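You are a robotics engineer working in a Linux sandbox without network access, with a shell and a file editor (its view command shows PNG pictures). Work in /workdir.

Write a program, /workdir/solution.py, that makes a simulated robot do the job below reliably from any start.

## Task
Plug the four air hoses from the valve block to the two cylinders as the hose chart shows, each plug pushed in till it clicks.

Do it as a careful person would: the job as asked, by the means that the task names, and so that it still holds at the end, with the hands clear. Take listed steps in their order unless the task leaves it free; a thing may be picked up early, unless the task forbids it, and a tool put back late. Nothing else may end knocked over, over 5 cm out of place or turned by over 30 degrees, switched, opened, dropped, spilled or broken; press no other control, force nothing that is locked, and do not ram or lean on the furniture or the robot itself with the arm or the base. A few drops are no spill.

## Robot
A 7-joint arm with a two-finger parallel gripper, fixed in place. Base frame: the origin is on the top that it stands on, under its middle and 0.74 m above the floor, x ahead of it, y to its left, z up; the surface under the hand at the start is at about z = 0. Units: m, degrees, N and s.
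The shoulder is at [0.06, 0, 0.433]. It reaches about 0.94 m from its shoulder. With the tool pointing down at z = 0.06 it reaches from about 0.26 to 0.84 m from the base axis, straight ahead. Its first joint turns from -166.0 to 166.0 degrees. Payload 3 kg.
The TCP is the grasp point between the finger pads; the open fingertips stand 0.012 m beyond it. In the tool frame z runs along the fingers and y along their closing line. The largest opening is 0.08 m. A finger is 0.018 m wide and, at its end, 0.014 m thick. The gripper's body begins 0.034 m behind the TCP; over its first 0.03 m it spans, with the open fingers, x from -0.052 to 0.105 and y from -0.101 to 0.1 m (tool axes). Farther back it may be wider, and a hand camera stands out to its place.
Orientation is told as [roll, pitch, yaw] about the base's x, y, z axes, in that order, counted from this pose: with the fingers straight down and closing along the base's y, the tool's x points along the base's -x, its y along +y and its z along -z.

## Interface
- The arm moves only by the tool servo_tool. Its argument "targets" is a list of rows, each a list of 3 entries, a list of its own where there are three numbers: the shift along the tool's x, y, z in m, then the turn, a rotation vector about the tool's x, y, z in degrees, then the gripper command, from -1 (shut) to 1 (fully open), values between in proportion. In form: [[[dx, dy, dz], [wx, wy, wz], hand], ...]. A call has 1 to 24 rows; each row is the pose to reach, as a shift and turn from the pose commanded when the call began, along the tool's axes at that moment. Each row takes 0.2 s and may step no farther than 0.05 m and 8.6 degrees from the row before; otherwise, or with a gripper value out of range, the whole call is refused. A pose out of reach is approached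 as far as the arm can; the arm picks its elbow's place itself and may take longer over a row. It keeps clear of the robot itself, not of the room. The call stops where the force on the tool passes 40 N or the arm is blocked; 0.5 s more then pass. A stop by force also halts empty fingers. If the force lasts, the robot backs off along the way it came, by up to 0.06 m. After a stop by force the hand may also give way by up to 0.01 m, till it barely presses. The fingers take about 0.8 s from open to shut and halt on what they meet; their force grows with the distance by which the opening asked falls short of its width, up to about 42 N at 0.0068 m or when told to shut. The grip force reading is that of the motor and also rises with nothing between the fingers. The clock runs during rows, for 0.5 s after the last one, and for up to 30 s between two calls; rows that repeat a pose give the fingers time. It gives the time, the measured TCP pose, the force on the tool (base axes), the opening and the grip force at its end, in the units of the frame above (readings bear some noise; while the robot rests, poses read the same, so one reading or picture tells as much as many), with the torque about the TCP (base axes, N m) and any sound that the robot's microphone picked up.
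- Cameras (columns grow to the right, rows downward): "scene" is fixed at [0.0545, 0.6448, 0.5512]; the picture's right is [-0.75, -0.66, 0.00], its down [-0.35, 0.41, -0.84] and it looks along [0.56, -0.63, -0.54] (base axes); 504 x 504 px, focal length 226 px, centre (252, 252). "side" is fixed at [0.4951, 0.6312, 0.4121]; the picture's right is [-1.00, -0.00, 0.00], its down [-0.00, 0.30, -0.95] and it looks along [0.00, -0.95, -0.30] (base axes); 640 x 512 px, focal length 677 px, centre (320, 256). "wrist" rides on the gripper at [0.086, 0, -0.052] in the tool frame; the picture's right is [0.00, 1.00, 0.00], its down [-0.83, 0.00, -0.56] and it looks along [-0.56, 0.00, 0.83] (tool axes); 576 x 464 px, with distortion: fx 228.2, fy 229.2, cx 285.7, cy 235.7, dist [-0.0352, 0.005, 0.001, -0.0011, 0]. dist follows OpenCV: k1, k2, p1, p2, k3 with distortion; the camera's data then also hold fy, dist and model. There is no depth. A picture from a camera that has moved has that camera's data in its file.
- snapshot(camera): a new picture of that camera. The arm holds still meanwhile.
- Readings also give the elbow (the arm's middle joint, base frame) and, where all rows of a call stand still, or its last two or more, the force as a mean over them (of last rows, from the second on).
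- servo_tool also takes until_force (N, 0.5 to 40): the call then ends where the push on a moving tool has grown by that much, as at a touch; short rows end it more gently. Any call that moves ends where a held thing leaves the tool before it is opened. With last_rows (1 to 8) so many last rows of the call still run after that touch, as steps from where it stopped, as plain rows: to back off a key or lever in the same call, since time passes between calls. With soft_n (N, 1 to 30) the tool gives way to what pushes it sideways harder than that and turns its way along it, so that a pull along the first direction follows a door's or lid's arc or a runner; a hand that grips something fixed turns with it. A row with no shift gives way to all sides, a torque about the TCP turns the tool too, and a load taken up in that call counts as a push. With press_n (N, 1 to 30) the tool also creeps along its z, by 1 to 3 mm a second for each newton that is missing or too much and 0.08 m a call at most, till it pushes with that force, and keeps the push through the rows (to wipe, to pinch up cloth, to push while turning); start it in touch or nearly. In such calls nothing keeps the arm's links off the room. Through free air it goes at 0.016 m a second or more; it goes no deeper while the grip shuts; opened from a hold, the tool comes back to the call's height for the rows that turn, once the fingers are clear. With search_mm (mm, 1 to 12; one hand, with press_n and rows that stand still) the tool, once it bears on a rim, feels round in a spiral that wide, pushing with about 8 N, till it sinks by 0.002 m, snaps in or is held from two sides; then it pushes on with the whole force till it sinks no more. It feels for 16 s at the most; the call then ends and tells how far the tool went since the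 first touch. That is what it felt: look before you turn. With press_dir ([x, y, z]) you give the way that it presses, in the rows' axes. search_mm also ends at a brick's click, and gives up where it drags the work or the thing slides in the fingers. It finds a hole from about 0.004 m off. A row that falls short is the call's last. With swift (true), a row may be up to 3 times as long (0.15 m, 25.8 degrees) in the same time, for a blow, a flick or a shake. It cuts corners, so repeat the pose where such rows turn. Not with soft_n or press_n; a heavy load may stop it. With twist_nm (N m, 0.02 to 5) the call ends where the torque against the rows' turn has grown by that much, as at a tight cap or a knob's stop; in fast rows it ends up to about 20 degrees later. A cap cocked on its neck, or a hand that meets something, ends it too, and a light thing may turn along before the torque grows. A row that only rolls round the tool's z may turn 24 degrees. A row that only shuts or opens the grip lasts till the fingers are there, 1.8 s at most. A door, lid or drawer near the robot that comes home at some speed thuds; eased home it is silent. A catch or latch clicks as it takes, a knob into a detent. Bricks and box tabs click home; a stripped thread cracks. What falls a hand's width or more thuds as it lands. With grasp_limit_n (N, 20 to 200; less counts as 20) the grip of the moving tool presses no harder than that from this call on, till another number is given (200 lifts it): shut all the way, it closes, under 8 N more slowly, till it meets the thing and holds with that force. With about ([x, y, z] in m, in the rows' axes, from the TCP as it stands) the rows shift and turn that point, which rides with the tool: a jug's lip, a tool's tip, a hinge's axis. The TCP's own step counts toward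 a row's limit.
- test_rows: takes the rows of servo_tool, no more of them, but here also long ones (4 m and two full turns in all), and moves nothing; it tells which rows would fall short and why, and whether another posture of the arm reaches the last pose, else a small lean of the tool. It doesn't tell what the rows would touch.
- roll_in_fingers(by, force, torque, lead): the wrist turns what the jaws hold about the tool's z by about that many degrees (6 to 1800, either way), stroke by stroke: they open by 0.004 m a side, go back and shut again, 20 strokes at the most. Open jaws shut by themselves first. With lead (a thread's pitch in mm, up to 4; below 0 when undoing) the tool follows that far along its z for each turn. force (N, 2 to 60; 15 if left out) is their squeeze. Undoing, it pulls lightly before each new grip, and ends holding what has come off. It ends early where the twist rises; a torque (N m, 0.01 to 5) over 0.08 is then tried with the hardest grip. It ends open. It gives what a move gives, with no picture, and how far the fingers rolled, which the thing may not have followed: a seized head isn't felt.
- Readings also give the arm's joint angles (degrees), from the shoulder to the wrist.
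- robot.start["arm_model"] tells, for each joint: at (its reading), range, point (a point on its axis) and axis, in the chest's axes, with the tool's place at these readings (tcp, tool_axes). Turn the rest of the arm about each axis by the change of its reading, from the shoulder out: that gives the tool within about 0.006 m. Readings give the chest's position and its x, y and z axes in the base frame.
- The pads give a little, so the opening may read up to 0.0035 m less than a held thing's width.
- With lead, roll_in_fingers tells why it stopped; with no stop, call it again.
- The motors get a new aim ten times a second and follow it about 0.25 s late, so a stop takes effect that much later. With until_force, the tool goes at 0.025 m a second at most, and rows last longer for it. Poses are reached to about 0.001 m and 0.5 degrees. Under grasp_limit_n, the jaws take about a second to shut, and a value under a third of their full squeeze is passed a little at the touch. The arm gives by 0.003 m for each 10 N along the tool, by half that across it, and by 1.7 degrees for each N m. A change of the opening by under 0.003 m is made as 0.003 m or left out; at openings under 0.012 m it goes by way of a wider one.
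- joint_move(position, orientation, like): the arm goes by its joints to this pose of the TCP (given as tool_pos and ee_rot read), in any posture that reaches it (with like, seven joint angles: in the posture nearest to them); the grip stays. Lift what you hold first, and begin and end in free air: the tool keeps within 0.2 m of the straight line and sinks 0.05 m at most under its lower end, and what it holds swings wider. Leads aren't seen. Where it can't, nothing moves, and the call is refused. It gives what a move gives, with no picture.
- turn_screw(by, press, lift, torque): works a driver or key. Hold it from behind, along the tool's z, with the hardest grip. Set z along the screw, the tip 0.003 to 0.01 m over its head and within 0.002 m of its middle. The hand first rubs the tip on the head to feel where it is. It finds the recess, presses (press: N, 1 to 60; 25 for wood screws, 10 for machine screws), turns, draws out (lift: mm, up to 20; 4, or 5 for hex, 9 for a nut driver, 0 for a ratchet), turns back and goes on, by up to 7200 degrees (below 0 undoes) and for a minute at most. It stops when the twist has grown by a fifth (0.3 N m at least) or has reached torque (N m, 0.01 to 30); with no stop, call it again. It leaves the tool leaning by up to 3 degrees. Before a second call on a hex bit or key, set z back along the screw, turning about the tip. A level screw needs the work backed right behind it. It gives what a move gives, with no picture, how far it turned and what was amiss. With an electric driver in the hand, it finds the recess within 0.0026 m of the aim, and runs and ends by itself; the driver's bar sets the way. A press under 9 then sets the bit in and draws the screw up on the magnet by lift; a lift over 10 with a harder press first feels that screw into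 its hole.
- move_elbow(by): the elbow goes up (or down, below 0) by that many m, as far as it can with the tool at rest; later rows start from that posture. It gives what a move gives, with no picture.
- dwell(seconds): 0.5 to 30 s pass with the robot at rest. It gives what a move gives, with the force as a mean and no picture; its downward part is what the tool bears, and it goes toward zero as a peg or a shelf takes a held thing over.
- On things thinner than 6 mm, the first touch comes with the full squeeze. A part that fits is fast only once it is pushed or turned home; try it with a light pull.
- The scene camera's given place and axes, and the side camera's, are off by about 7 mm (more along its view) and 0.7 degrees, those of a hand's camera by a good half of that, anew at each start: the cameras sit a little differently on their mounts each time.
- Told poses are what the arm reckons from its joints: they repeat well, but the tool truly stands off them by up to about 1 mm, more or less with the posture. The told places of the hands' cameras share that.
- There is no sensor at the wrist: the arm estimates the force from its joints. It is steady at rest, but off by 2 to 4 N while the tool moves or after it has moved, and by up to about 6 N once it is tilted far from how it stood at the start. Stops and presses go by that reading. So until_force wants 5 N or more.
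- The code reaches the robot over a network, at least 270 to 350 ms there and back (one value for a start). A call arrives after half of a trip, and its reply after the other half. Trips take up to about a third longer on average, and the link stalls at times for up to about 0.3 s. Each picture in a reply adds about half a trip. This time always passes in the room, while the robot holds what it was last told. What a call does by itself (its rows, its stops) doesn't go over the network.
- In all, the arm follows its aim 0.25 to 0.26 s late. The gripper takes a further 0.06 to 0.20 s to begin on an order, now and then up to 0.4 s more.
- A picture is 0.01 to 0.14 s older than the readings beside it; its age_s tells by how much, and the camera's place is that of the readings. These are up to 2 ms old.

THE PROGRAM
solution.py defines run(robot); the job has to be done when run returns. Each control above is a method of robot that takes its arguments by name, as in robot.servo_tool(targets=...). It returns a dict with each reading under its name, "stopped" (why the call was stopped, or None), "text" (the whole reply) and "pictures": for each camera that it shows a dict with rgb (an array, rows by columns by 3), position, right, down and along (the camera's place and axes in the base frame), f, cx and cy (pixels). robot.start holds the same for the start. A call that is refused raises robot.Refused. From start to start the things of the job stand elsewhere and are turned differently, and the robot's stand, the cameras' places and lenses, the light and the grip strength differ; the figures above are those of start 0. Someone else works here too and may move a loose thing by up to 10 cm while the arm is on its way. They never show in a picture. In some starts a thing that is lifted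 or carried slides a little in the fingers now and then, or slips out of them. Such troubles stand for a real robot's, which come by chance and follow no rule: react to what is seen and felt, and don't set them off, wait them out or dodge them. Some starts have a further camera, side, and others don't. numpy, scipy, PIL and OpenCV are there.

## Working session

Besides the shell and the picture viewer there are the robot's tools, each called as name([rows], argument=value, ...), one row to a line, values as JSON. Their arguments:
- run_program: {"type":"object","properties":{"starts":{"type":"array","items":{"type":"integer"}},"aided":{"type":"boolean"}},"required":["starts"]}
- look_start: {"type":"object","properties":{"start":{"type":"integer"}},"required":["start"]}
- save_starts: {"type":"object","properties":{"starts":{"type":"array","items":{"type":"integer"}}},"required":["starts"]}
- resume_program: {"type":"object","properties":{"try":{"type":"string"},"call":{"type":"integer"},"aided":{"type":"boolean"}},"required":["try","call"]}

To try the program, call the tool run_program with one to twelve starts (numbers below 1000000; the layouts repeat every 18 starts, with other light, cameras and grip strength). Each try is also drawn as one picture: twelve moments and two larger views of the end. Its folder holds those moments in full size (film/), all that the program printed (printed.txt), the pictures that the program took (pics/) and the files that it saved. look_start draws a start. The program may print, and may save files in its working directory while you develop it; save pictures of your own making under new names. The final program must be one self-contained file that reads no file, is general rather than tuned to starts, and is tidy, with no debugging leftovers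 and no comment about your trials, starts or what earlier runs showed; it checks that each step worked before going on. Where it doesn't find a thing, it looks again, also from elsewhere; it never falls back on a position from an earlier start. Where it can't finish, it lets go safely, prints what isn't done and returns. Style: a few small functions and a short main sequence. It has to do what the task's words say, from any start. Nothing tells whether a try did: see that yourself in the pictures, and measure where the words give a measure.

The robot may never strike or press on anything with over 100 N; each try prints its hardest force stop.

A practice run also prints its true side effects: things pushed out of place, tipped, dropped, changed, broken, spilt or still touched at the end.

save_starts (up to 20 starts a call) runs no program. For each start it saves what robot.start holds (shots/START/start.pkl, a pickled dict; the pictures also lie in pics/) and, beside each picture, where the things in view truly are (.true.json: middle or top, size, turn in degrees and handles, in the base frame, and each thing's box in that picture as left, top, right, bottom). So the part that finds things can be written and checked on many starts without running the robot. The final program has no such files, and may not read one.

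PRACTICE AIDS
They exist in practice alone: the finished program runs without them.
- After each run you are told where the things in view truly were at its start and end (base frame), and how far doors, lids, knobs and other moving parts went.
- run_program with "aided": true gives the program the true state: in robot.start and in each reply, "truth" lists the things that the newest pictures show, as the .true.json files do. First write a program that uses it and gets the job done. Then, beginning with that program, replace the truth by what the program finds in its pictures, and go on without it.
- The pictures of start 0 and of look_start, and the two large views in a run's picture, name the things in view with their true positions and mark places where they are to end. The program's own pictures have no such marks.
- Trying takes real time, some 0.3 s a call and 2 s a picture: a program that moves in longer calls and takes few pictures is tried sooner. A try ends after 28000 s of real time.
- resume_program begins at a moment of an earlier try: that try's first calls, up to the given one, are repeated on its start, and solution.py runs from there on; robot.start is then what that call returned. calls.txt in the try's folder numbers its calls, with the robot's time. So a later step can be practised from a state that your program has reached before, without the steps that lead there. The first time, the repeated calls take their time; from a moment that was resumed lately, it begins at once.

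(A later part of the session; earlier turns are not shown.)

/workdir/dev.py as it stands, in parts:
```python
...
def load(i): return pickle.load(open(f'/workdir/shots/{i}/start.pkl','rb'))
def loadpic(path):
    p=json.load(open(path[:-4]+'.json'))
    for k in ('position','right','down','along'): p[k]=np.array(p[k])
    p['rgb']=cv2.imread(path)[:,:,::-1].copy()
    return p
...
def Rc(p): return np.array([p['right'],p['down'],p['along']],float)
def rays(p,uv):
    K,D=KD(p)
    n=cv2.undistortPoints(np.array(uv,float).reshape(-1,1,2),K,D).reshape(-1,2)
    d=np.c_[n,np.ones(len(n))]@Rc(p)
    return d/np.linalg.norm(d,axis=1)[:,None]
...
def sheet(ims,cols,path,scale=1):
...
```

View /workdir/v/a.png

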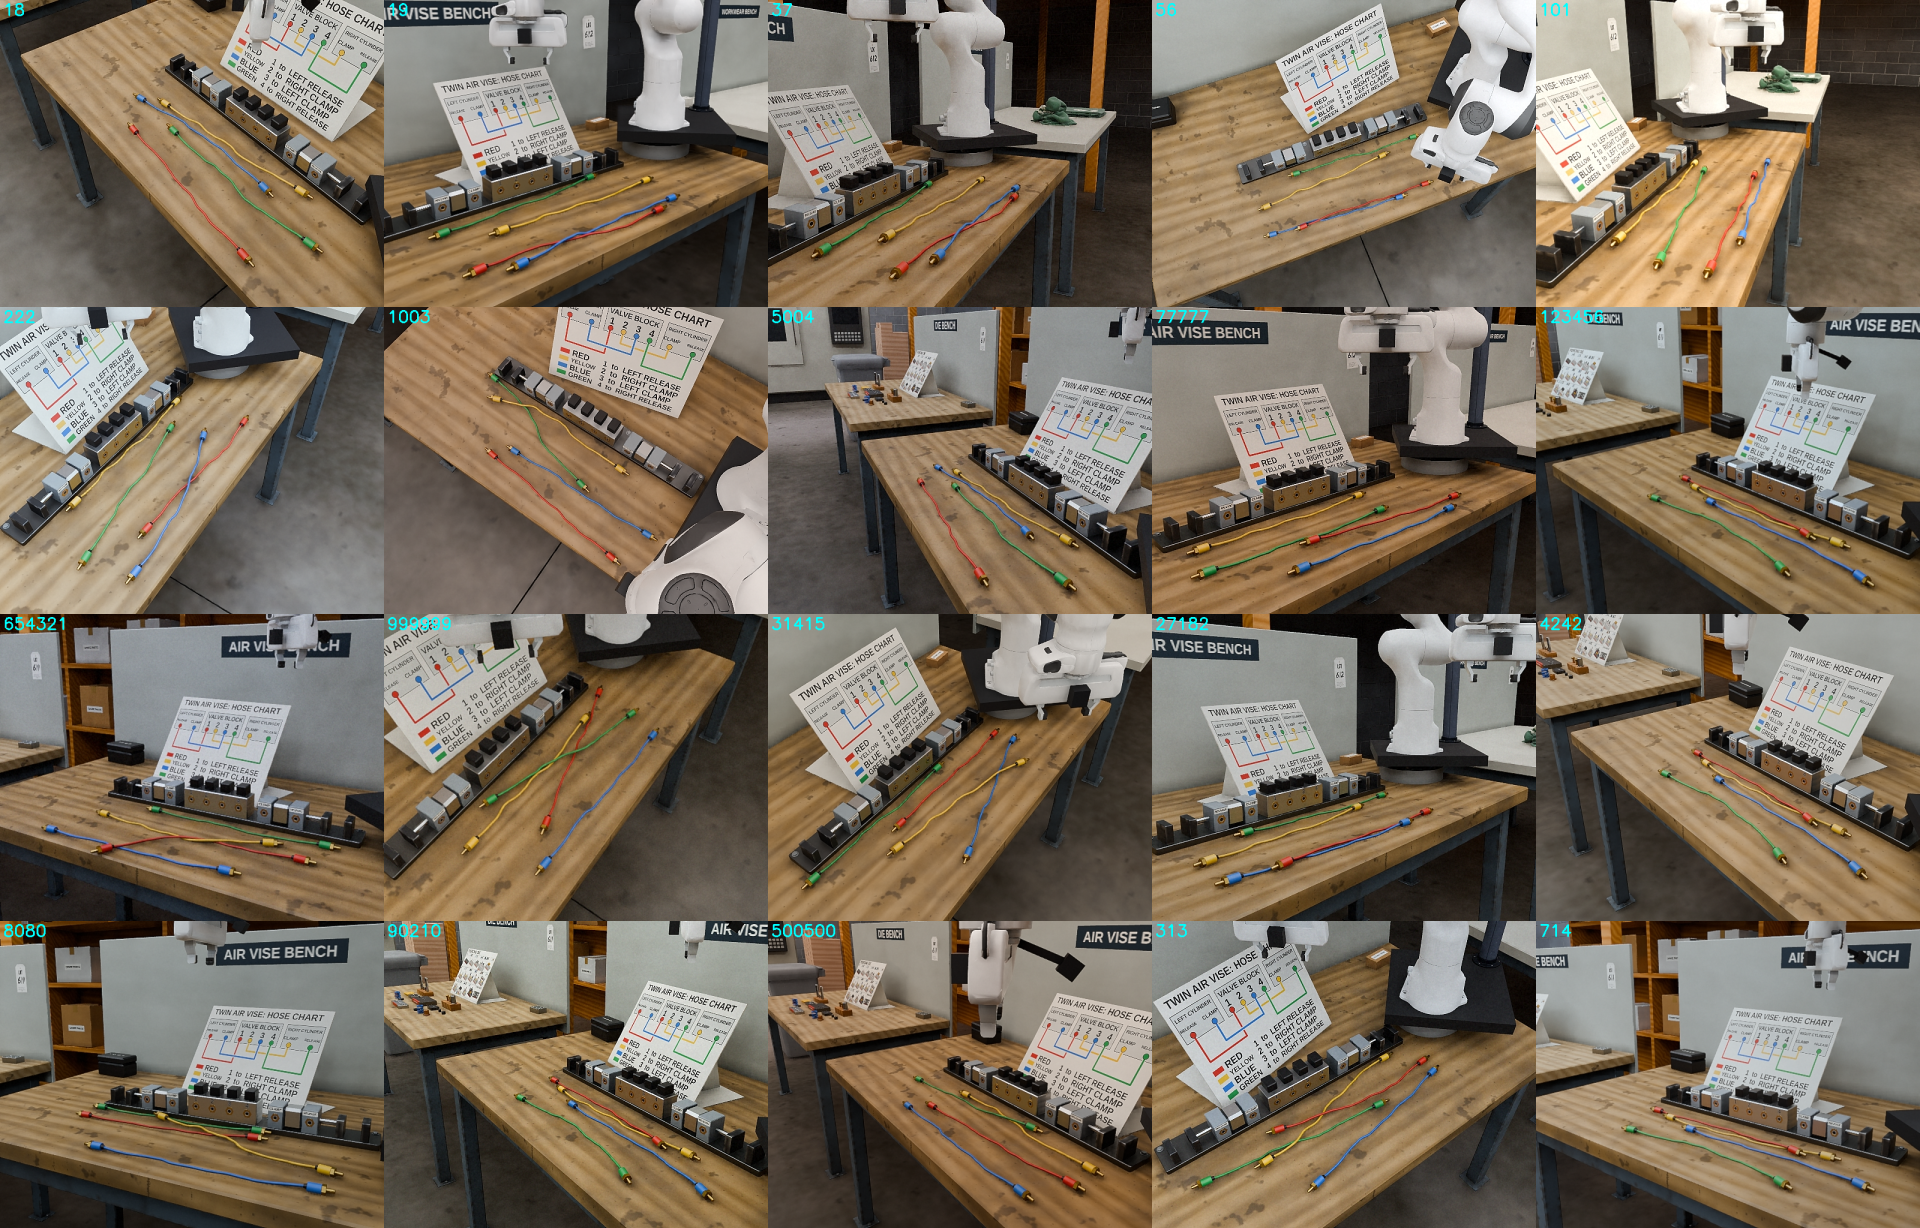

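```bash
cd /workdir; cat > solution.py <<'EOF'
import numpy as np, time, os, sys
from scipy.spatial.transform import Rotation as Rot
R0=np.diag([-1.,1,-1])
def pose(r): return np.array(r['tool_pos'],float), Rot.from_euler('xyz',r['ee_rot'],degrees=True).as_matrix()@R0
def frame(h,lean):
    h=np.radians(h);l=np.radians(lean);d=np.array([np.cos(h),np.sin(h),0]);up=np.array([0,0,1.])
    x=np.cos(l)*d+np.sin(l)*up;z=np.sin(l)*d-np.cos(l)*up
    return np.c_[x,np.cross(z,x),z]
class A:
    def __init__(s,robot): s.robot=robot;s.r=robot.start
    def go(s,p,R,g=1,step=0.045,turn=8,**kw):
        while True:
            p0,Rr=pose(s.r)
            dp=Rr.T@(np.array(p)-p0);w=np.degrees(Rot.from_matrix(Rr.T@R).as_rotvec())
            n=max(1,int(np.ceil(max(np.linalg.norm(dp)/step,np.linalg.norm(w)/turn))))
            rows=[[list(dp*k/n),list(w*k/n),g] for k in range(1,min(n,24)+1)]
            t=time.time()
            s.r=s.robot.servo_tool(targets=rows,**kw)
            print(len(rows),round(time.time()-t,2),s.r['time'],s.r['tool_pos'],s.r['ee_rot'],s.r['joint angles'],s.r['wrist_force'],s.r['stopped'],list(s.r.get('pictures',{})))
            if n<=24 or s.r['stopped']: return s.r
def run(robot):
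    print(os.getcwd(),__file__ if '__file__' in globals() else None,os.path.exists('/workdir/dev.py'))
    a=A(robot)
    C=np.array([0.384,-0.339,0]);n=np.array([0.70,0.713,0]);u=np.array([-n[1],n[0],0]);Z=np.array([0,0,1.])
    hd=np.degrees(np.arctan2(-n[1],-n[0]))
    def look(p,R):
        r=a.go(p,R);t=time.time();q=robot.snapshot(camera='wrist');print('snap',time.time()-t,q['time']);return q
    a.go(C+0.2*n+0.34*Z,pose(a.r)[1]);print(a.r['text'])
    q=look(C+0.2*n+0.30*Z,frame(hd,30));print(q['text'],q.keys())
    look(C+0.15*n+0.20*Z,frame(hd,60))
    for s in (-0.15,0,0.15):
        look(C+s*u+0.10*n+0.10*Z,frame(hd,60))
        look(C+s*u+0.05*n+0.08*Z,frame(hd,45))
    look(C+0.10*n+0.20*Z,frame(hd,30))
    look(C+0.08*n+0.15*Z,frame(hd-90,30))
    look(C+0.12*n+0.15*Z,frame(hd-45,30))
    look(C+0.12*n+0.15*Z,frame(hd+60,30))
    look(C+0.10*n+0.12*Z,frame(hd+90,0))
    look(C+0.10*n+0.12*Z,frame(hd+120,0))
    print(robot.test_rows(targets=[[[0,0,-0.1],[0,0,0],1],[[0.5,0.5,-0.1],[0,0,120],1]]))
EOF
```

```text
(no output)
```

run_program(starts=[0], aided=true)

```text
start 0: the program crashed; ended at 6 s after 3 calls; force stops 0; side effects: none; picture: runs/003_start0/film.png
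truly, at the start (base frame, m): blue air hose middle [0.507, -0.298, 0.003]; blue hose plug middle [0.688, -0.429, 0.008], turned -37.0 degrees; blue hose plug middle [0.347, -0.143, 0.008], turned -61.0 degrees; red air hose middle [0.539, -0.138, 0.003]; red hose plug middle [0.685, -0.307, 0.008], turned -53.0 degrees; red hose plug middle [0.392, 0.032, 0.008], turned -58.0 degrees; green air hose middle [0.423, -0.157, 0.003]; green hose plug middle [0.582, -0.314, 0.008], turned -64.0 degrees; green hose plug middle [0.256, -0.009, 0.008], turned -36.0 degrees; yellow air hose middle [0.44, -0.278, 0.003]; yellow hose plug middle [0.618, -0.415, 0.008], turned -51.0 degrees; yellow hose plug middle [0.262, -0.142, 0.008], turned -45.0 degrees; hose chart middle [0.257, -0.529, 0.133], turned 135.0 degrees
truly, at the end (base frame, m): blue air hose middle [0.507, -0.298, 0.003]; blue hose plug middle [0.688, -0.429, 0.008], turned -37.0 degrees; blue hose plug middle [0.347, -0.143, 0.008], turned -61.0 degrees; red air hose middle [0.539, -0.138, 0.003]; red hose plug middle [0.685, -0.307, 0.008], turned -53.0 degrees; red hose plug middle [0.392, 0.032, 0.008], turned -58.0 degrees; green air hose middle [0.423, -0.157, 0.003]; green hose plug middle [0.582, -0.314, 0.008], turned -64.0 degrees; green hose plug middle [0.256, -0.009, 0.008], turned -36.0 degrees; yellow air hose middle [0.44, -0.278, 0.003]; yellow hose plug middle [0.618, -0.415, 0.008], turned -51.0 degrees; yellow hose plug middle [0.262, -0.142, 0.008], turned -45.0 degrees
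/workdir/runs/003_start0 solution.py True
8 1.65 3.1 [0.5236, -0.1975, 0.3402] [0.0, 0.0, 0.0] [-41.0, -0.6, 17.9, 133.7, 0.3, 46.8, -23.3] [-1.3, -1.5, -3.9] None []
time: 3.1
tool_pos: [0.5236, -0.1975, 0.3402]
ee_rot: [0.0, 0.0, 0.0]
wrist_force: [-1.3, -1.5, -3.9]
torque: [0.21, -0.24, 0.05]
width: 0.0801
grip_force: 0.1
joint angles: [-41.0, -0.6, 17.9, 133.7, 0.3, 46.8, -23.3]
elbow: [0.1331, -0.0297, 0.7499]
joints allow a turn about the tool's z of: [140.0, -180.0]
chest position: [-0.0002, 0.0, 0.4331]
chest axes: [[1.0, 0.0, 0.0], [0.0, 1.0, 0.0], [0.0, 0.0, 1.0]]
7 1.08 5.4 [0.5245, -0.196, 0.3007] [-0.1, 30.1, 45.6] [-33.9, 11.9, 19.8, 123.8, -32.9, 65.6, -40.1] [-1.3, -1.2, -3.7] None []
Traceback (most recent call last):
  File "solution.py", line 29, in run
    q=look(C+0.2*n+0.30*Z,frame(hd,30));print(q['text'],q.keys())
  File "solution.py", line 27, in look
    r=a.go(p,R);t=time.time();q=robot.snapshot(camera='wrist');print('snap',time.time()-t,q['time']);return q
                                                                                          ~^^^^^^^^
KeyError: 'time'
```

```bash
cd /workdir; sed -i "s/print('snap',time.time()-t,q\['time'\])/print('snap',time.time()-t)/" solution.py
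```

```text
(no output)
```

run_program(starts=[0], aided=true)

```text
start 0: the program ran to its end; ended at 40 s after 30 calls; force stops 0; side effects: none; picture: runs/004_start0/film.png
truly, at the start (base frame, m): blue air hose middle [0.507, -0.298, 0.003]; blue hose plug middle [0.688, -0.429, 0.008], turned -37.0 degrees; blue hose plug middle [0.347, -0.143, 0.008], turned -61.0 degrees; red air hose middle [0.539, -0.138, 0.003]; red hose plug middle [0.685, -0.307, 0.008], turned -53.0 degrees; red hose plug middle [0.392, 0.032, 0.008], turned -58.0 degrees; green air hose middle [0.423, -0.157, 0.003]; green hose plug middle [0.582, -0.314, 0.008], turned -64.0 degrees; green hose plug middle [0.256, -0.009, 0.008], turned -36.0 degrees; yellow air hose middle [0.44, -0.278, 0.003]; yellow hose plug middle [0.618, -0.415, 0.008], turned -51.0 degrees; yellow hose plug middle [0.262, -0.142, 0.008], turned -45.0 degrees; hose chart middle [0.257, -0.529, 0.133], turned 135.0 degrees
truly, at the end (base frame, m): blue air hose middle [0.507, -0.298, 0.003]; blue hose plug middle [0.688, -0.429, 0.008], turned -37.0 degrees; blue hose plug middle [0.347, -0.143, 0.008], turned -61.0 degrees; red air hose middle [0.539, -0.138, 0.003]; red hose plug middle [0.685, -0.307, 0.008], turned -53.0 degrees; red hose plug middle [0.392, 0.032, 0.008], turned -58.0 degrees; green air hose middle [0.423, -0.157, 0.003]; green hose plug middle [0.582, -0.314, 0.008], turned -64.0 degrees; green hose plug middle [0.256, -0.009, 0.008], turned -36.0 degrees; yellow air hose middle [0.44, -0.278, 0.003]; yellow hose plug middle [0.618, -0.415, 0.008], turned -51.0 degrees; yellow hose plug middle [0.262, -0.142, 0.008], turned -45.0 degrees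; hose chart middle [0.257, -0.529, 0.133], turned 135.0 degrees
[0.3, 0.0, 165.8] [-76.8, 34.4, 35.2, 135.2, -52.6, 24.5, -162.4] [-0.4, 1.5, -0.8] None []
snap 0.8039553165435791
{'stopped': None, 'text': 'would fall short: row 2 (row 2: the arm is stretched; short by 0.357 m and 60.0 degrees; no clear posture reaches the last pose from here)', 'would fall short': 'row 2 (row 2: the arm is stretched; short by 0.357 m and 60.0 degrees; no clear posture reaches the last pose from here)', 'truth': [{'name': 'blue air hose', 'centre': [0.507, -0.298, 0.003], 'corners': [[0.361, -0.16, 0.008], [0.669, -0.416, 0.008], [0.669, -0.416, 0.008], [0.361, -0.16, 0.008]], 'top_z': 0.008}, {'name': 'blue hose plug', 'centre': [0.688, -0.429, 0.008], 'size': [0.016, 0.018, 0.05], 'yaw': -37.0, 'tilt': 90, 'foot_top_z': [0.0, 0.016]}, {'name': 'blue hose plug', 'centre': [0.347, -0.143, 0.008], 'size': [0.016, 0.018, 0.05], 'yaw': -61.0, 'tilt': 90, 'foot_top_z': [0.0, 0.016]}, {'name': 'red air hose', 'centre': [0.539, -0.138, 0.003], 'corners': [[0.67, -0.29, 0.008], [0.67, -0.29, 0.008], [0.407, 0.014, 0.008], [0.407, 0.014, 0.008]], 'top_z': 0.008}, {'name': 'red hose plug', 'centre': [0.685, -0.307, 0.008], 'size': [0.016, 0.018, 0.05], 'yaw': -53.0, 'tilt': 90, 'foot_top_z': [0.0, 0.016]}, {'name': 'red hose plug', 'centre': [0.392, 0.032, 0.008], 'size': [0.016, 0.018, 0.05], 'yaw': -58.0, 'tilt': 90, 'foot_top_z': [0.0, 0.016]}, {'name': 'green air hose', 'centre': [0.423, -0.157, 0.003], 'corners': [[0.274, -0.023, 0.008], [0.567, -0.297, 0.008], [0.567, -0.297, 0.008], [0.274, -0.023, 0.008]], 'top_z': 0.008}, {'name': 'green hose plug', 'centre': [0.582, -0.314, 0.008], 'size': [0.016, 0.018, 0.05], 'yaw': -64.0, 'tilt': 90, 'foot_top_z': [0.0, 0.016]}, {'name': 'green hose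 plug', 'centre': [0.256, -0.009, 0.008], 'size': [0.016, 0.018, 0.05], 'yaw': -36.0, 'tilt': 90, 'foot_top_z': [0.0, 0.016]}, {'name': 'yellow air hose', 'centre': [0.44, -0.278, 0.003], 'corners': [[0.281, -0.156, 0.008], [0.6, -0.401, 0.008], [0.6, -0.401, 0.008], [0.281, -0.156, 0.008]], 'top_z': 0.008}, {'name': 'yellow hose plug', 'centre': [0.618, -0.415, 0.008], 'size': [0.016, 0.018, 0.05], 'yaw': -51.0, 'tilt': 90, 'foot_top_z': [0.0, 0.016]}, {'name': 'yellow hose plug', 'centre': [0.262, -0.142, 0.008], 'size': [0.016, 0.018, 0.05], 'yaw': -45.0, 'tilt': 90, 'foot_top_z': [0.0, 0.016]}, {'name': 'hose chart', 'centre': [0.257, -0.529, 0.133], 'size': [0.42, 0.193, 0.265], 'yaw': 135.0, 'tilt': 0, 'foot_top_z': [0.0, 0.265]}], 'pictures': {}}
```

```bash
cd /workdir; ls runs/004_start0 runs/004_start0/*/ | head -80; cut -c1-300 runs/004_start0/printed.txt; python3 -c "
from dev import *
fs=sorted(glob.glob('runs/004_start0/pics/*wrist.png'));print(fs)
ims=[loadpic(f)['rgb'] for f in fs]
sheet(ims[1:13],3,'v/a.png')
"
```

```text
runs/004_start0:
calls.txt
film
film.png
pics
printed.txt
solution.py

runs/004_start0/film/:
00_0s.png
01_5s.png
02_5s.png
03_11s.png
04_17s.png
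05_17s.png
06_24s.png
07_24s.png
08_30s.png
09_37s.png
10_37s.png
11_40s.png

runs/004_start0/pics/:
000_scene.json
000_scene.png
000_side.json
000_side.png
000_wrist.json
000_wrist.png
004_wrist.json
004_wrist.png
006_wrist.json
006_wrist.png
009_wrist.json
009_wrist.png
011_wrist.json
011_wrist.png
013_wrist.json
013_wrist.png
016_wrist.json
016_wrist.png
018_wrist.json
018_wrist.png
020_wrist.json
020_wrist.png
023_wrist.json
023_wrist.png
025_wrist.json
025_wrist.png
028_wrist.json
028_wrist.png
030_wrist.json
030_wrist.png
033_wrist.json
033_wrist.png
035_wrist.json
035_wrist.png
/workdir/runs/004_start0 solution.py True
8 1.66 3.1 [0.5236, -0.1975, 0.3402] [0.0, 0.0, 0.0] [-41.0, -0.6, 17.9, 133.7, 0.3, 46.8, -23.3] [-1.3, -1.5, -3.9] None []
time: 3.1
tool_pos: [0.5236, -0.1975, 0.3402]
ee_rot: [0.0, 0.0, 0.0]
wrist_force: [-1.3, -1.5, -3.9]
torque: [0.21, -0.24, 0.05]
width: 0.0801
grip_force: 0.1
joint angles: [-41.0, -0.6, 17.9, 133.7, 0.3, 46.8, -23.3]
elbow: [0.1331, -0.0297, 0.7499]
joints allow a turn about the tool's z of: [140.0, -180.0]
chest position: [-0.0002, 0.0, 0.4331]
chest axes: [[1.0, 0.0, 0.0], [0.0, 1.0, 0.0], [0.0, 0.0, 1.0]]
7 1.3 5.4 [0.5245, -0.196, 0.3007] [-0.1, 30.1, 45.6] [-33.9, 11.9, 19.8, 123.8, -32.9, 65.6, -40.1] [-1.3, -1.2, -3.7] None []
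snap 1.2139198780059814
taken dict_keys(['stopped', 'text', 'taken', 'truth', 'pictures'])
4 1.48 8.4 [0.489, -0.2312, 0.1988] [0.3, 59.8, 45.5] [-26.2, 33.7, 15.4, 115.2, -53.7, 84.9, -23.0] [-2.6, -3.5, -4.2] None []
snap 0.7654702663421631
5 1.28 10.8 [0.5606, -0.3729, 0.1012] [0.0, 60.0, 45.3] [-28.5, 59.9, 7.7, 82.7, -60.9, 82.1, -33.1] [-4.8, 0.0, -5.2] None []
snap 0.8108313083648682
2 0.78 12.6 [0.5276, -0.4073, 0.0791] [0.0, 45.1, 46.2] [-39.0, 54.3, 9.4, 93.1, -60.9, 63.9, -35.0] [-3.2, -2.6, -2.5] None []
snap 0.8344898223876953
4 1.17 15.1 [0.4533, -0.2677, 0.0999] [0.0, 59.9, 45.3] [-28.1, 44.5, 10.9, 114.7, -60.7, 76.3, -16.7] [-3.1, -0.2, -3.0] None []
snap 0.7941136360168457
2 0.94 17.0 [0.4197, -0.3037, 0.0801] [-0.1, 45.0, 45.4] [-39.7, 39.7, 11.0, 123.3, -66.2, 57.3, -18.3] [-3.1, -2.3, -0.5] None []
snap 0.9620380401611328
4 1.09 19.3 [0.3468, -0.1631, 0.1001] [0.1, 60.1, 45.7] [-27.1, 35.9, 16.7, 137.0, -58.8, 72.6, -2.2] [-1.5, -4.5, -4.2] None []
snap 0.7523729801177979
2 0.86 21.1 [0.312, -0.1981, 0.0799] [-0.1, 45.2, 45.6] [-36.7, 30.6, 12.0, 146.2, -70.8, 52.2, -2.0] [0.1, -1.3, -2.3] None []
snap 0.8409767150878906
5 1.17 23.6 [0.4537, -0.2687, 0.2003] [0.2, 29.8, 45.5] [-44.6, 18.6, 17.4, 132.6, -46.4, 50.2, -36.1] [-1.2, -0.2, -3.8] None []
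snap 0.8394150733947754
12 1.9 27.3 [0.4404, -0.2816, 0.1501] [0.0, 29.9, -44.6] [-51.8, 31.8, 14.2, 118.6, -4.6, 60.4, 10.3] [-1.9, -1.1, -3.6] None []
snap 0.7174530029296875
6 1.12 29.9 [0.4674, -0.254, 0.1506] [-0.3, 29.9, 0.5] [-43.3, 31.6, 15.9, 119.2, -25.8, 60.4, -9.5] [-3.4, -0.6, -4.6] None []
snap 0.8195879459381104
14 2.1 34.1 [0.4675, -0.2534, 0.1493] [0.1, 29.9, 105.7] [-45.0, 22.7, 11.4, 138.0, -101.0, 23.2, -44.0] [-1.8, -0.6, -1.2] None []
snap 0.7925384044647217
6 1.17 36.8 [0.4538, -0.2675, 0.1202] [-0.3, -0.1, 135.3] [-72.3, 32.3, 31.0, 136.2, -46.6, 21.9, -136.3] [-0.7, 1.1, -1.7] None []
snap 0.9470415115356445
4 0.94 39.1 [0.4549, -0.2676, 0.1198] [0.3, 0.0, 165.8] [-76.8, 34.4, 35.2, 135.2, -52.6, 24.5, -162.4] [-0.4, 1.5, -0.8] None []
snap 0.8039553165435791
{'stopped': None, 'text': 'would fall short: row 2 (row 2: the arm is stretched; short by 0.357 m and 60.0 degrees; no clear posture reaches the last pose from here)', 'would fall short': 'row 2 (row 2: the arm is stretched; short by 0.357 m and 60.0 degrees; no clear posture reaches the last pose f
['runs/004_start0/pics/000_wrist.png', 'runs/004_start0/pics/004_wrist.png', 'runs/004_start0/pics/006_wrist.png', 'runs/004_start0/pics/009_wrist.png', 'runs/004_start0/pics/011_wrist.png', 'runs/004_start0/pics/013_wrist.png', 'runs/004_start0/pics/016_wrist.png', 'runs/004_start0/pics/018_wrist.png', 'runs/004_start0/pics/020_wrist.png', 'runs/004_start0/pics/023_wrist.png', 'runs/004_start0/pics/025_wrist.png', 'runs/004_start0/pics/028_wrist.png', 'runs/004_start0/pics/030_wrist.png', 'runs/004_start0/pics/033_wrist.png', 'runs/004_start0/pics/035_wrist.png']
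```

View /workdir/v/a.png

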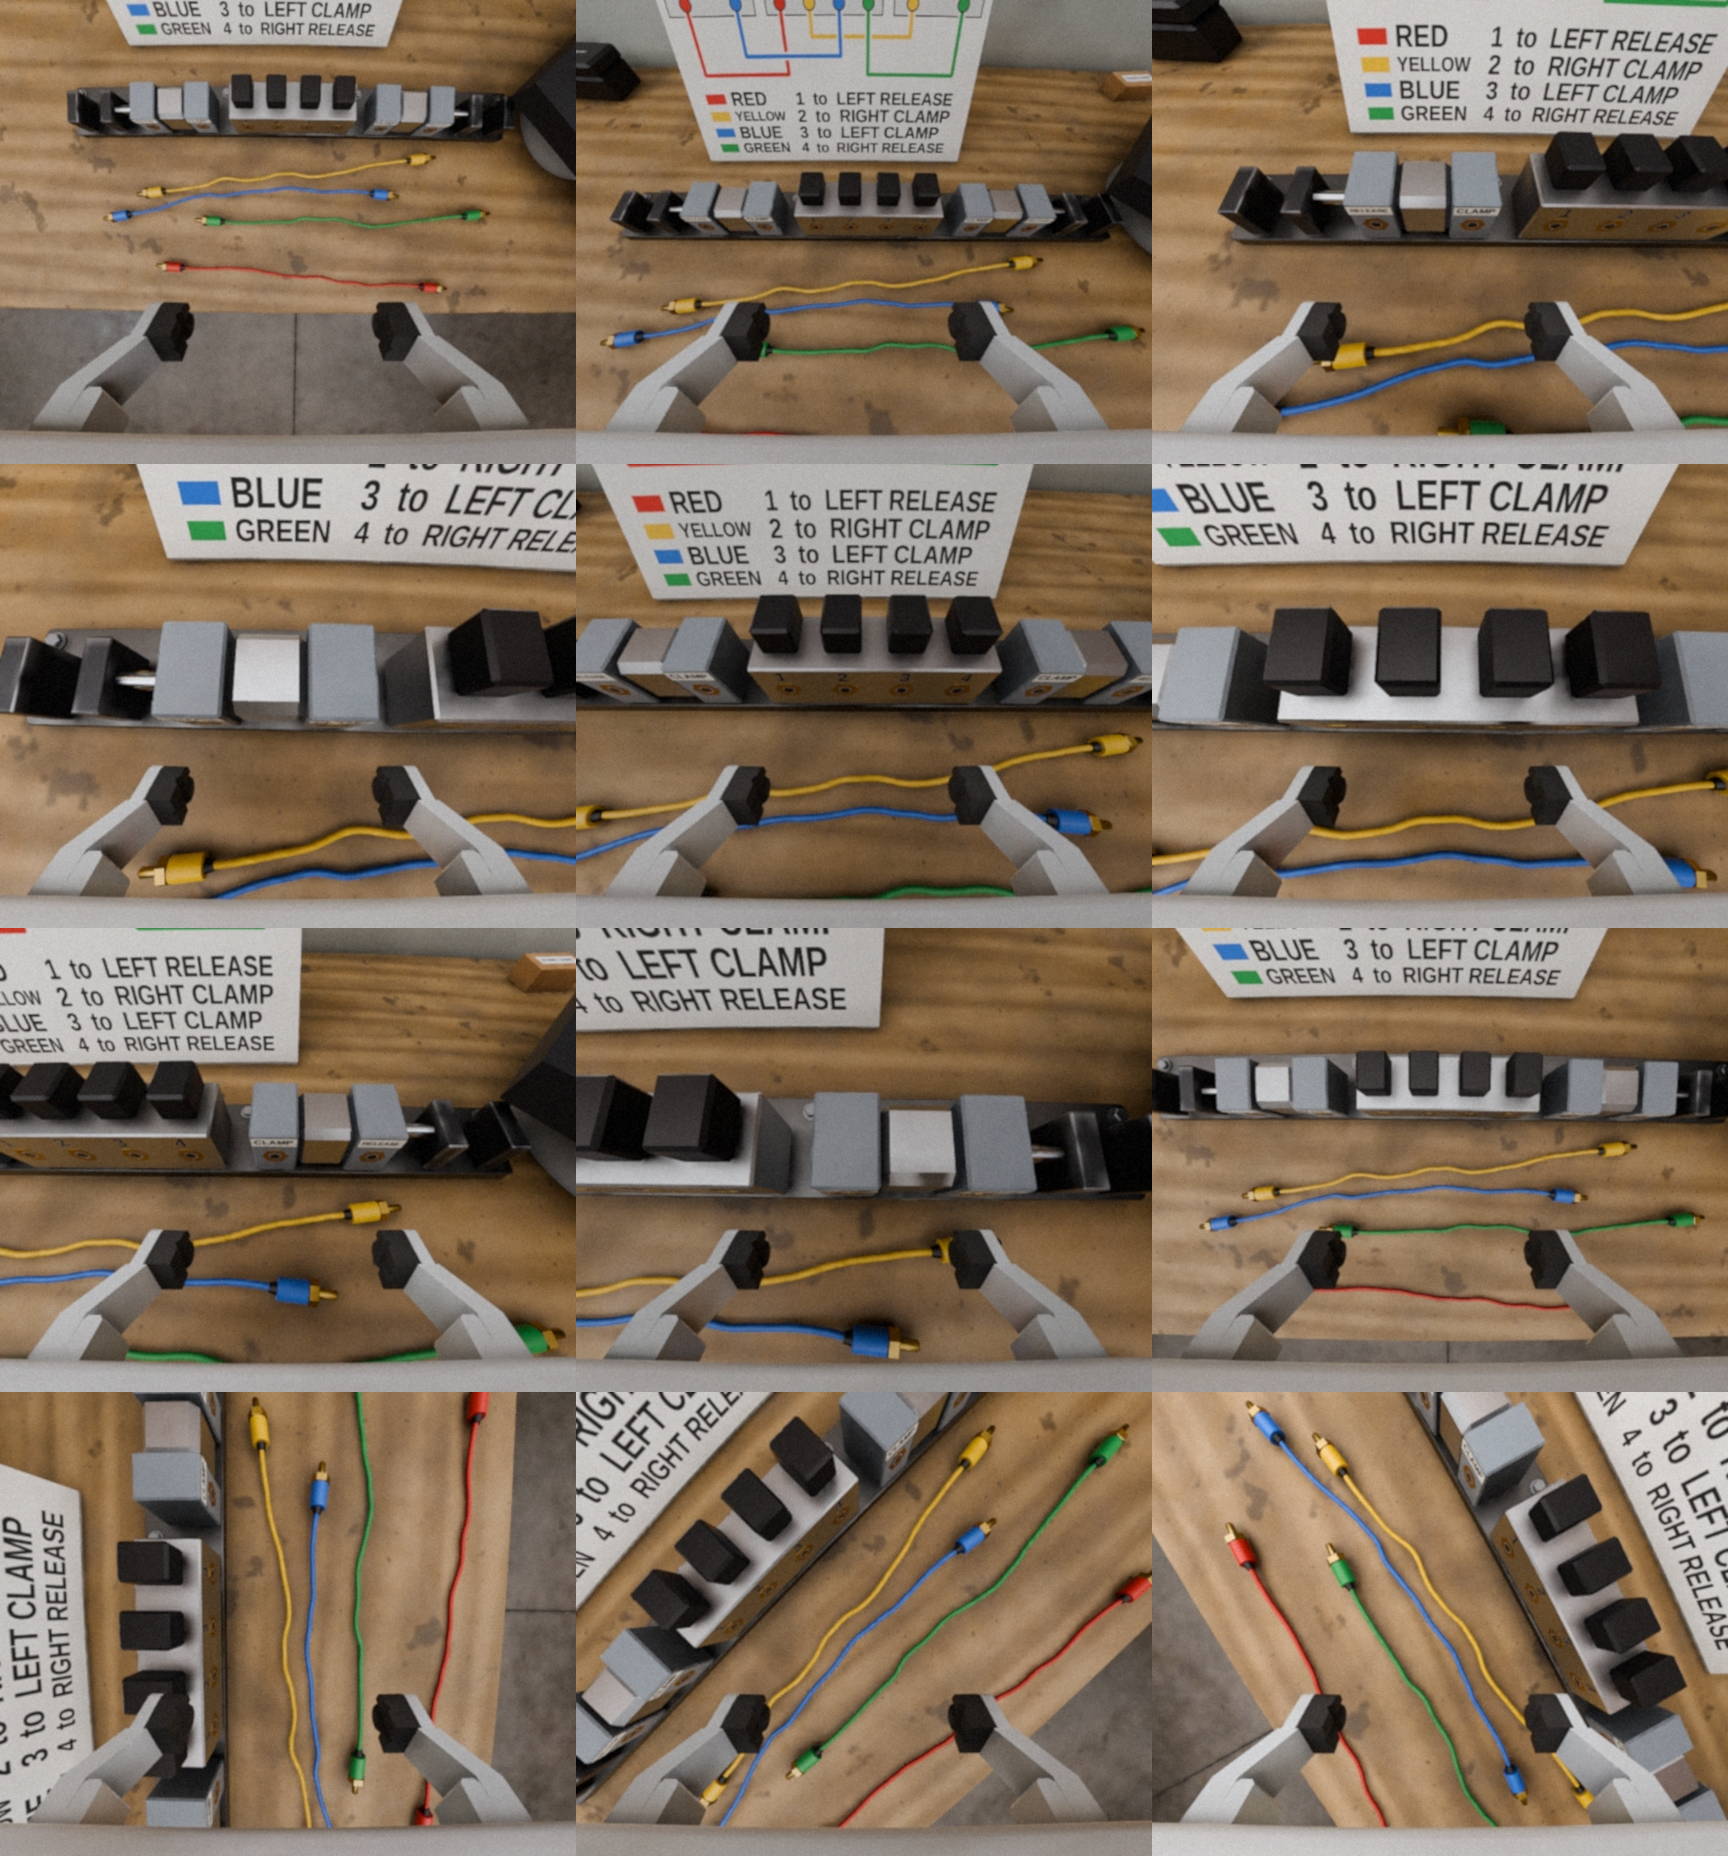

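```bash
cd /workdir; cat > ba.py <<'EOF'
from dev import *
from scipy.optimize import least_squares
from scipy.spatial.transform import Rotation as Rot
def corr(p,x):
    q=dict(p);R=Rc(p);q['position']=p['position']+x[:3]@R
    R2=Rot.from_rotvec(x[3:6]).as_matrix()@R
    q['right'],q['down'],q['along']=R2
    return q
def calib(ps):
    sift=cv2.SIFT_create(contrastThreshold=0.015)
    F=[]
    for p in ps:
        m=np.full(p['rgb'].shape[:2],255,np.uint8);m[420:]=0;m[295:,:200]=0;m[295:,365:]=0
        k,d=sift.detectAndCompute(cv2.cvtColor(p['rgb'],cv2.COLOR_RGB2GRAY),m)
        F.append((np.array([a.pt for a in k]),d))
    M=[]
    for i in range(len(ps)):
        for j in range(i):
            mm=[a for a,b in cv2.BFMatcher().knnMatch(F[i][1],F[j][1],k=2) if a.distance<0.75*b.distance]
            if len(mm)>3: M.append((i,j,F[i][0][[a.queryIdx for a in mm]],F[j][0][[a.trainIdx for a in mm]]))
    def res(x):
        o=[];Q=[corr(p,x) for p in ps]
        for i,j,a,b in M:
            da,db=rays(Q[i],a),rays(Q[j],b);t=Q[j]['position']-Q[i]['position'];t/=np.linalg.norm(t)
            e=np.cross(da,db)@t
            o.append(228*e/np.sqrt((np.cross(da,t)**2).sum(1)+(np.cross(db,t)**2).sum(1)))
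        return np.concatenate(o)
    x=np.zeros(6)
    for sc in (3,1,0.5): x=least_squares(res,x,loss='cauchy',f_scale=sc,x_scale=0.01).x
    r=res(x);print(len(r),(abs(r)<1).mean(),np.median(abs(r)),x[:3]*1000,np.degrees(x[3:]))
    return x
def ortho(p,O,U,V,w,h,res):
    a,b=np.meshgrid(np.arange(int(w/res))*res,np.arange(int(h/res))*res)
    X=np.array(O)+a[...,None]*np.array(U)+b[...,None]*np.array(V)
    c=(X-p['position'])@Rc(p).T
    x=c[...,0]/c[...,2];y=c[...,1]/c[...,2];r2=x*x+y*y;k1,k2,p1,p2,k3=p.get('dist',[0]*5)
    s=1+k1*r2+k2*r2*r2
    u=p['f']*(x*s+2*p1*x*y+p2*(r2+2*x*x))+p['cx'];v=p.get('fy',p['f'])*(y*s+p1*(r2+2*y*y)+2*p2*x*y)+p['cy']
    u[c[...,2]<0.01]=-9
    return cv2.remap(p['rgb'],u.astype('f4'),v.astype('f4'),cv2.INTER_CUBIC)
if __name__=='__main__':
    ps=[loadpic(f) for f in sorted(glob.glob('runs/004_start0/pics/*wrist.png'))]
    x=calib(ps);np.save('x0.npy',x)
    calib(ps[::2]);calib(ps[1::2])
EOF
time python3 ba.py
```

```text
12664 0.5030795957043588 0.9477288002620678 [1.0243301  2.76096468 2.38191217] [-0.02318034 -0.0645723  -0.01653574]
2115 0.41371158392434987 4.661449747684412 [1.18969646 2.69782088 2.27703436] [-0.00787873 -0.04128551  0.01106438]
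3417 0.5659935616037459 0.36177799721170134 [0.87942727 2.64940729 2.43329789] [-0.03720329 -0.07431626 -0.03387467]
real	0m5.163s
user	0m8.845s
sys	0m0.192s
```

```bash
cd /workdir; cat > m1.py <<'EOF'
from ba import *
x=np.load('x0.npy')
P={int(os.path.basename(f)[:3]):corr(loadpic(f),x) for f in sorted(glob.glob('runs/004_start0/pics/*wrist.png'))}
if __name__=='__main__':
    sheet([P[9]['rgb'][120:260,50:576],P[13]['rgb'][120:260,30:556],P[18]['rgb'][120:260,0:526]],1,'v/a.png',3)
EOF
python3 m1.py
```

```text
(no output)
```

View /workdir/v/a.png

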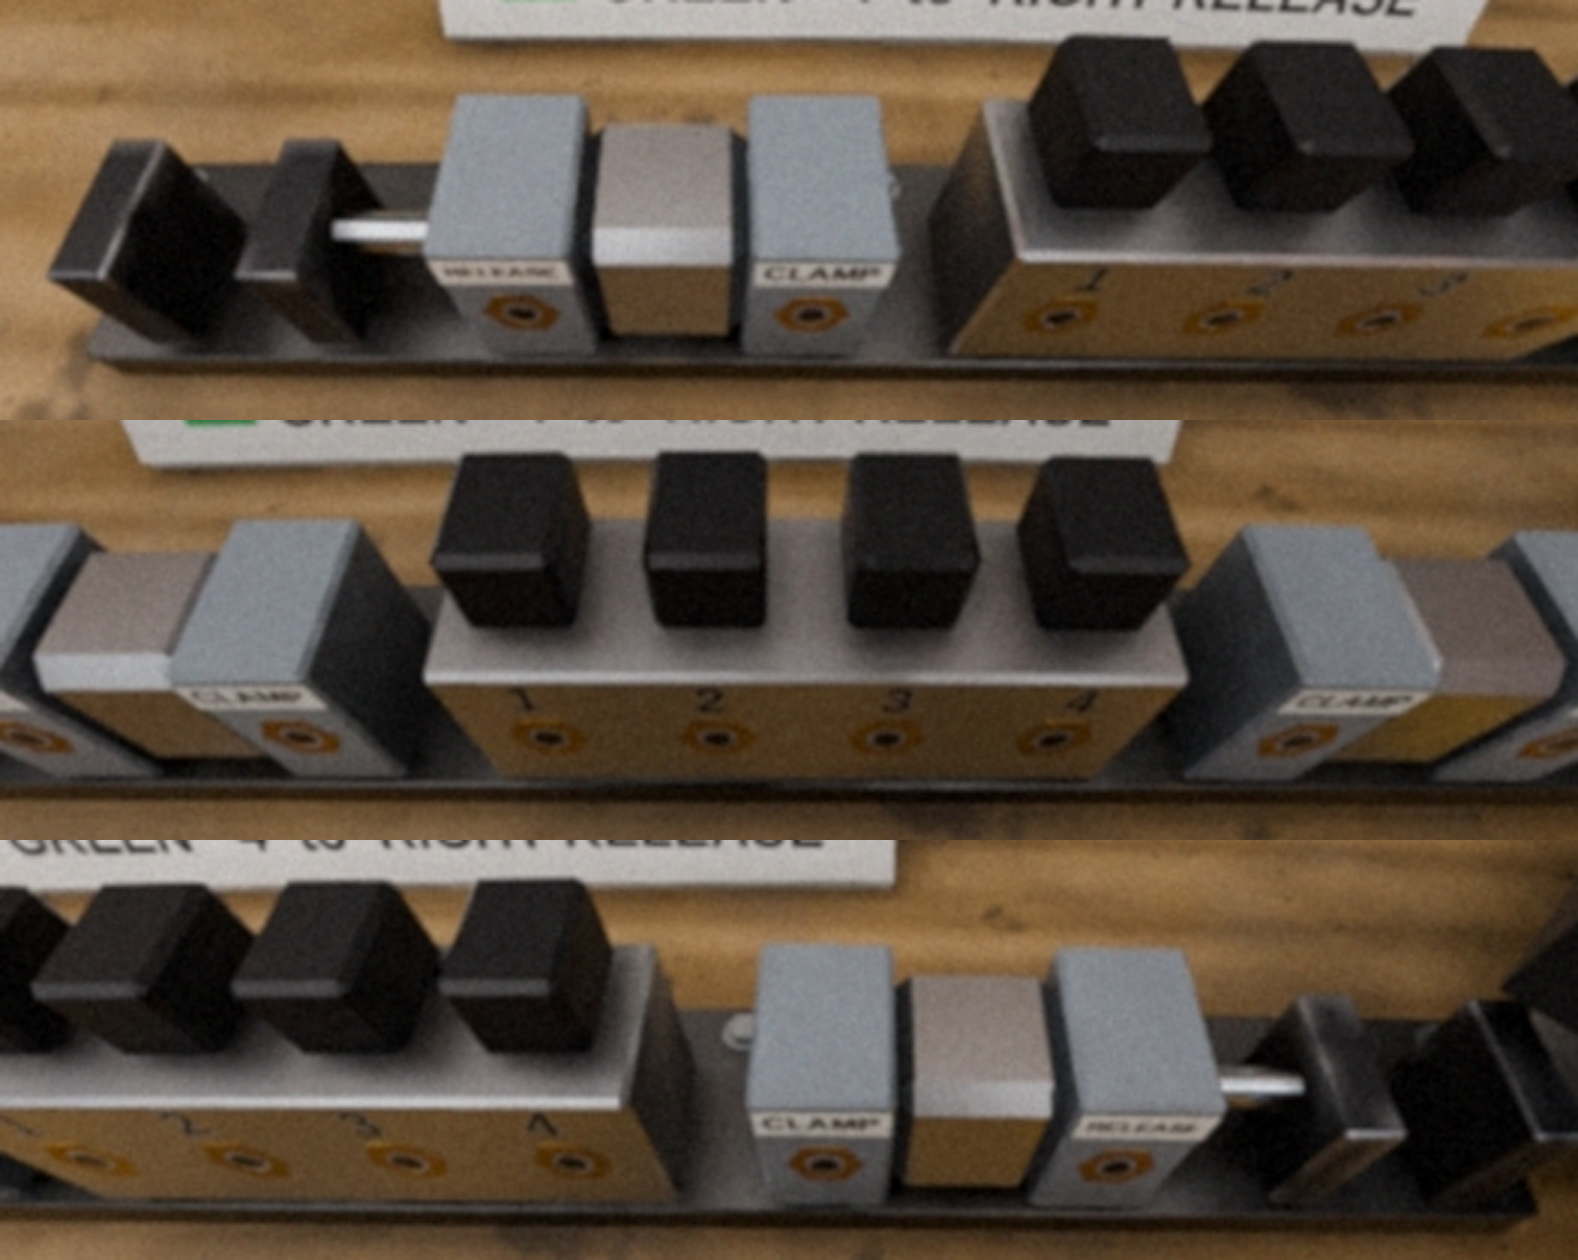

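```bash
cd /workdir; cat > m2.py <<'EOF'
from m1 import *
def A(x,y): return (9,((x+.5)/3-.5+50,(y+.5)/3-.5+120))
def B(x,y): return (13,((x+.5)/3-.5+30,(y-420+.5)/3-.5+120))
def C(x,y): return (18,((x+.5)/3-.5,(y-840+.5)/3-.5+120))
def T(*o): return tri([P[a] for a,b in o],[b for a,b in o])
S=[T(A(521,313),B(20,737)),T(A(811,315),B(301,737)),T(A(1060,318),B(548,737),C(90,1160)),T(A(1222,319),B(717,738),C(246,1161)),T(A(1383,321),B(887,738),C(407,1162)),T(B(1054,739),C(572,1163)),T(B(1298,741),C(824,1164)),T(B(1565,744),C(1114,1167))]
S=np.array(S);c=S.mean(0);u=np.linalg.svd((S-c)[:,:2])[2][0];u=np.r_[u,0];u*=np.sign(u@(S[-1]-S[0]));n=np.cross(u,[0,0,1.]);c[2]=0
F=np.array([u,n,[0,0,1]])
def L(X): return np.round((X-c)@F.T*1000,1)
if __name__=='__main__':
    print(c,u,n);print(L(S))
    print('valve top front L',L(T(A(1022,262),B(425,682))),'R',L(T(B(1187,685),C(620,1107))))
    print('valve top back L',L(T(A(986,101),B(474,520))))
    print('valve bottom L',L(T(A(952,355),B(495,775))),'R',L(T(B(1100,778),C(683,1198))))
    print('sol1 top front L',L(T(A(1093,145),B(436,562))),'R',L(T(A(1208,145),B(547,562))),'backL',L(T(A(1060,37),B(466,453))))
    print('sol4 top front L',L(T(B(1070,567),C(440,987))),'R',L(T(B(1186,567),C(548,987))))
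    print('cyl2 top front L',L(T(A(750,260),B(170,682))),'R',L(T(A(898,260),B(306,682))),'back',L(T(A(750,97),B(236,520))))
    print('cyl3 top front L',L(T(B(1300,688),C(750,1110))),'R',L(T(B(1438,690),C(894,1112))))
    sheet([ortho(P[k],c-0.37*u+0.1*np.array([0,0,1]),u,[0,0,-1],0.74,0.11,0.0004) for k in (9,13,18)]+[ortho(P[k],c-0.37*u-0.08*n+[0,0,0.008],u,n,0.74,0.11,0.0004) for k in (9,18,23)],1,'v/a.png')
EOF
python3 m2.py
```

```text
[ 0.38947137 -0.31789172  0.        ] [-0.70720769  0.70700586  0.        ] [ 0.70700586  0.70720769 -0.        ]
[[-2.074e+02  6.000e-01  4.200e+01]
 [-1.319e+02 -5.000e-01  3.980e+01]
 [-6.600e+01 -2.000e-01  4.020e+01]
 [-2.190e+01 -2.000e-01  4.020e+01]
 [ 2.240e+01  1.000e-01  4.080e+01]
 [ 6.610e+01 -1.000e-01  4.050e+01]
 [ 1.318e+02 -0.000e+00  4.070e+01]
 [ 2.070e+02  3.000e-01  4.090e+01]]
valve top front L [-86.8  -0.6  65.9] R [86.9 -0.2 66.9]
valve top back L [-85.8 -51.3  64.9]
valve bottom L [-87.7   0.3  17.9] R [89.4 -1.1 15.8]
sol1 top front L [-77.8 -15.5  88.3] R [-54.  -14.5  89.5] backL [-77.8 -47.4  88.8]
sol4 top front L [ 53.8 -14.6  89.3] R [ 77.3 -13.6  90.7]
cyl2 top front L [-149.2   -1.9   63.9] R [-115.2   -1.2   65.2] back [-148.3  -50.2   66.7]
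cyl3 top front L [115.8  -1.3  64.4] R [148.6  -0.5  65.4]
```

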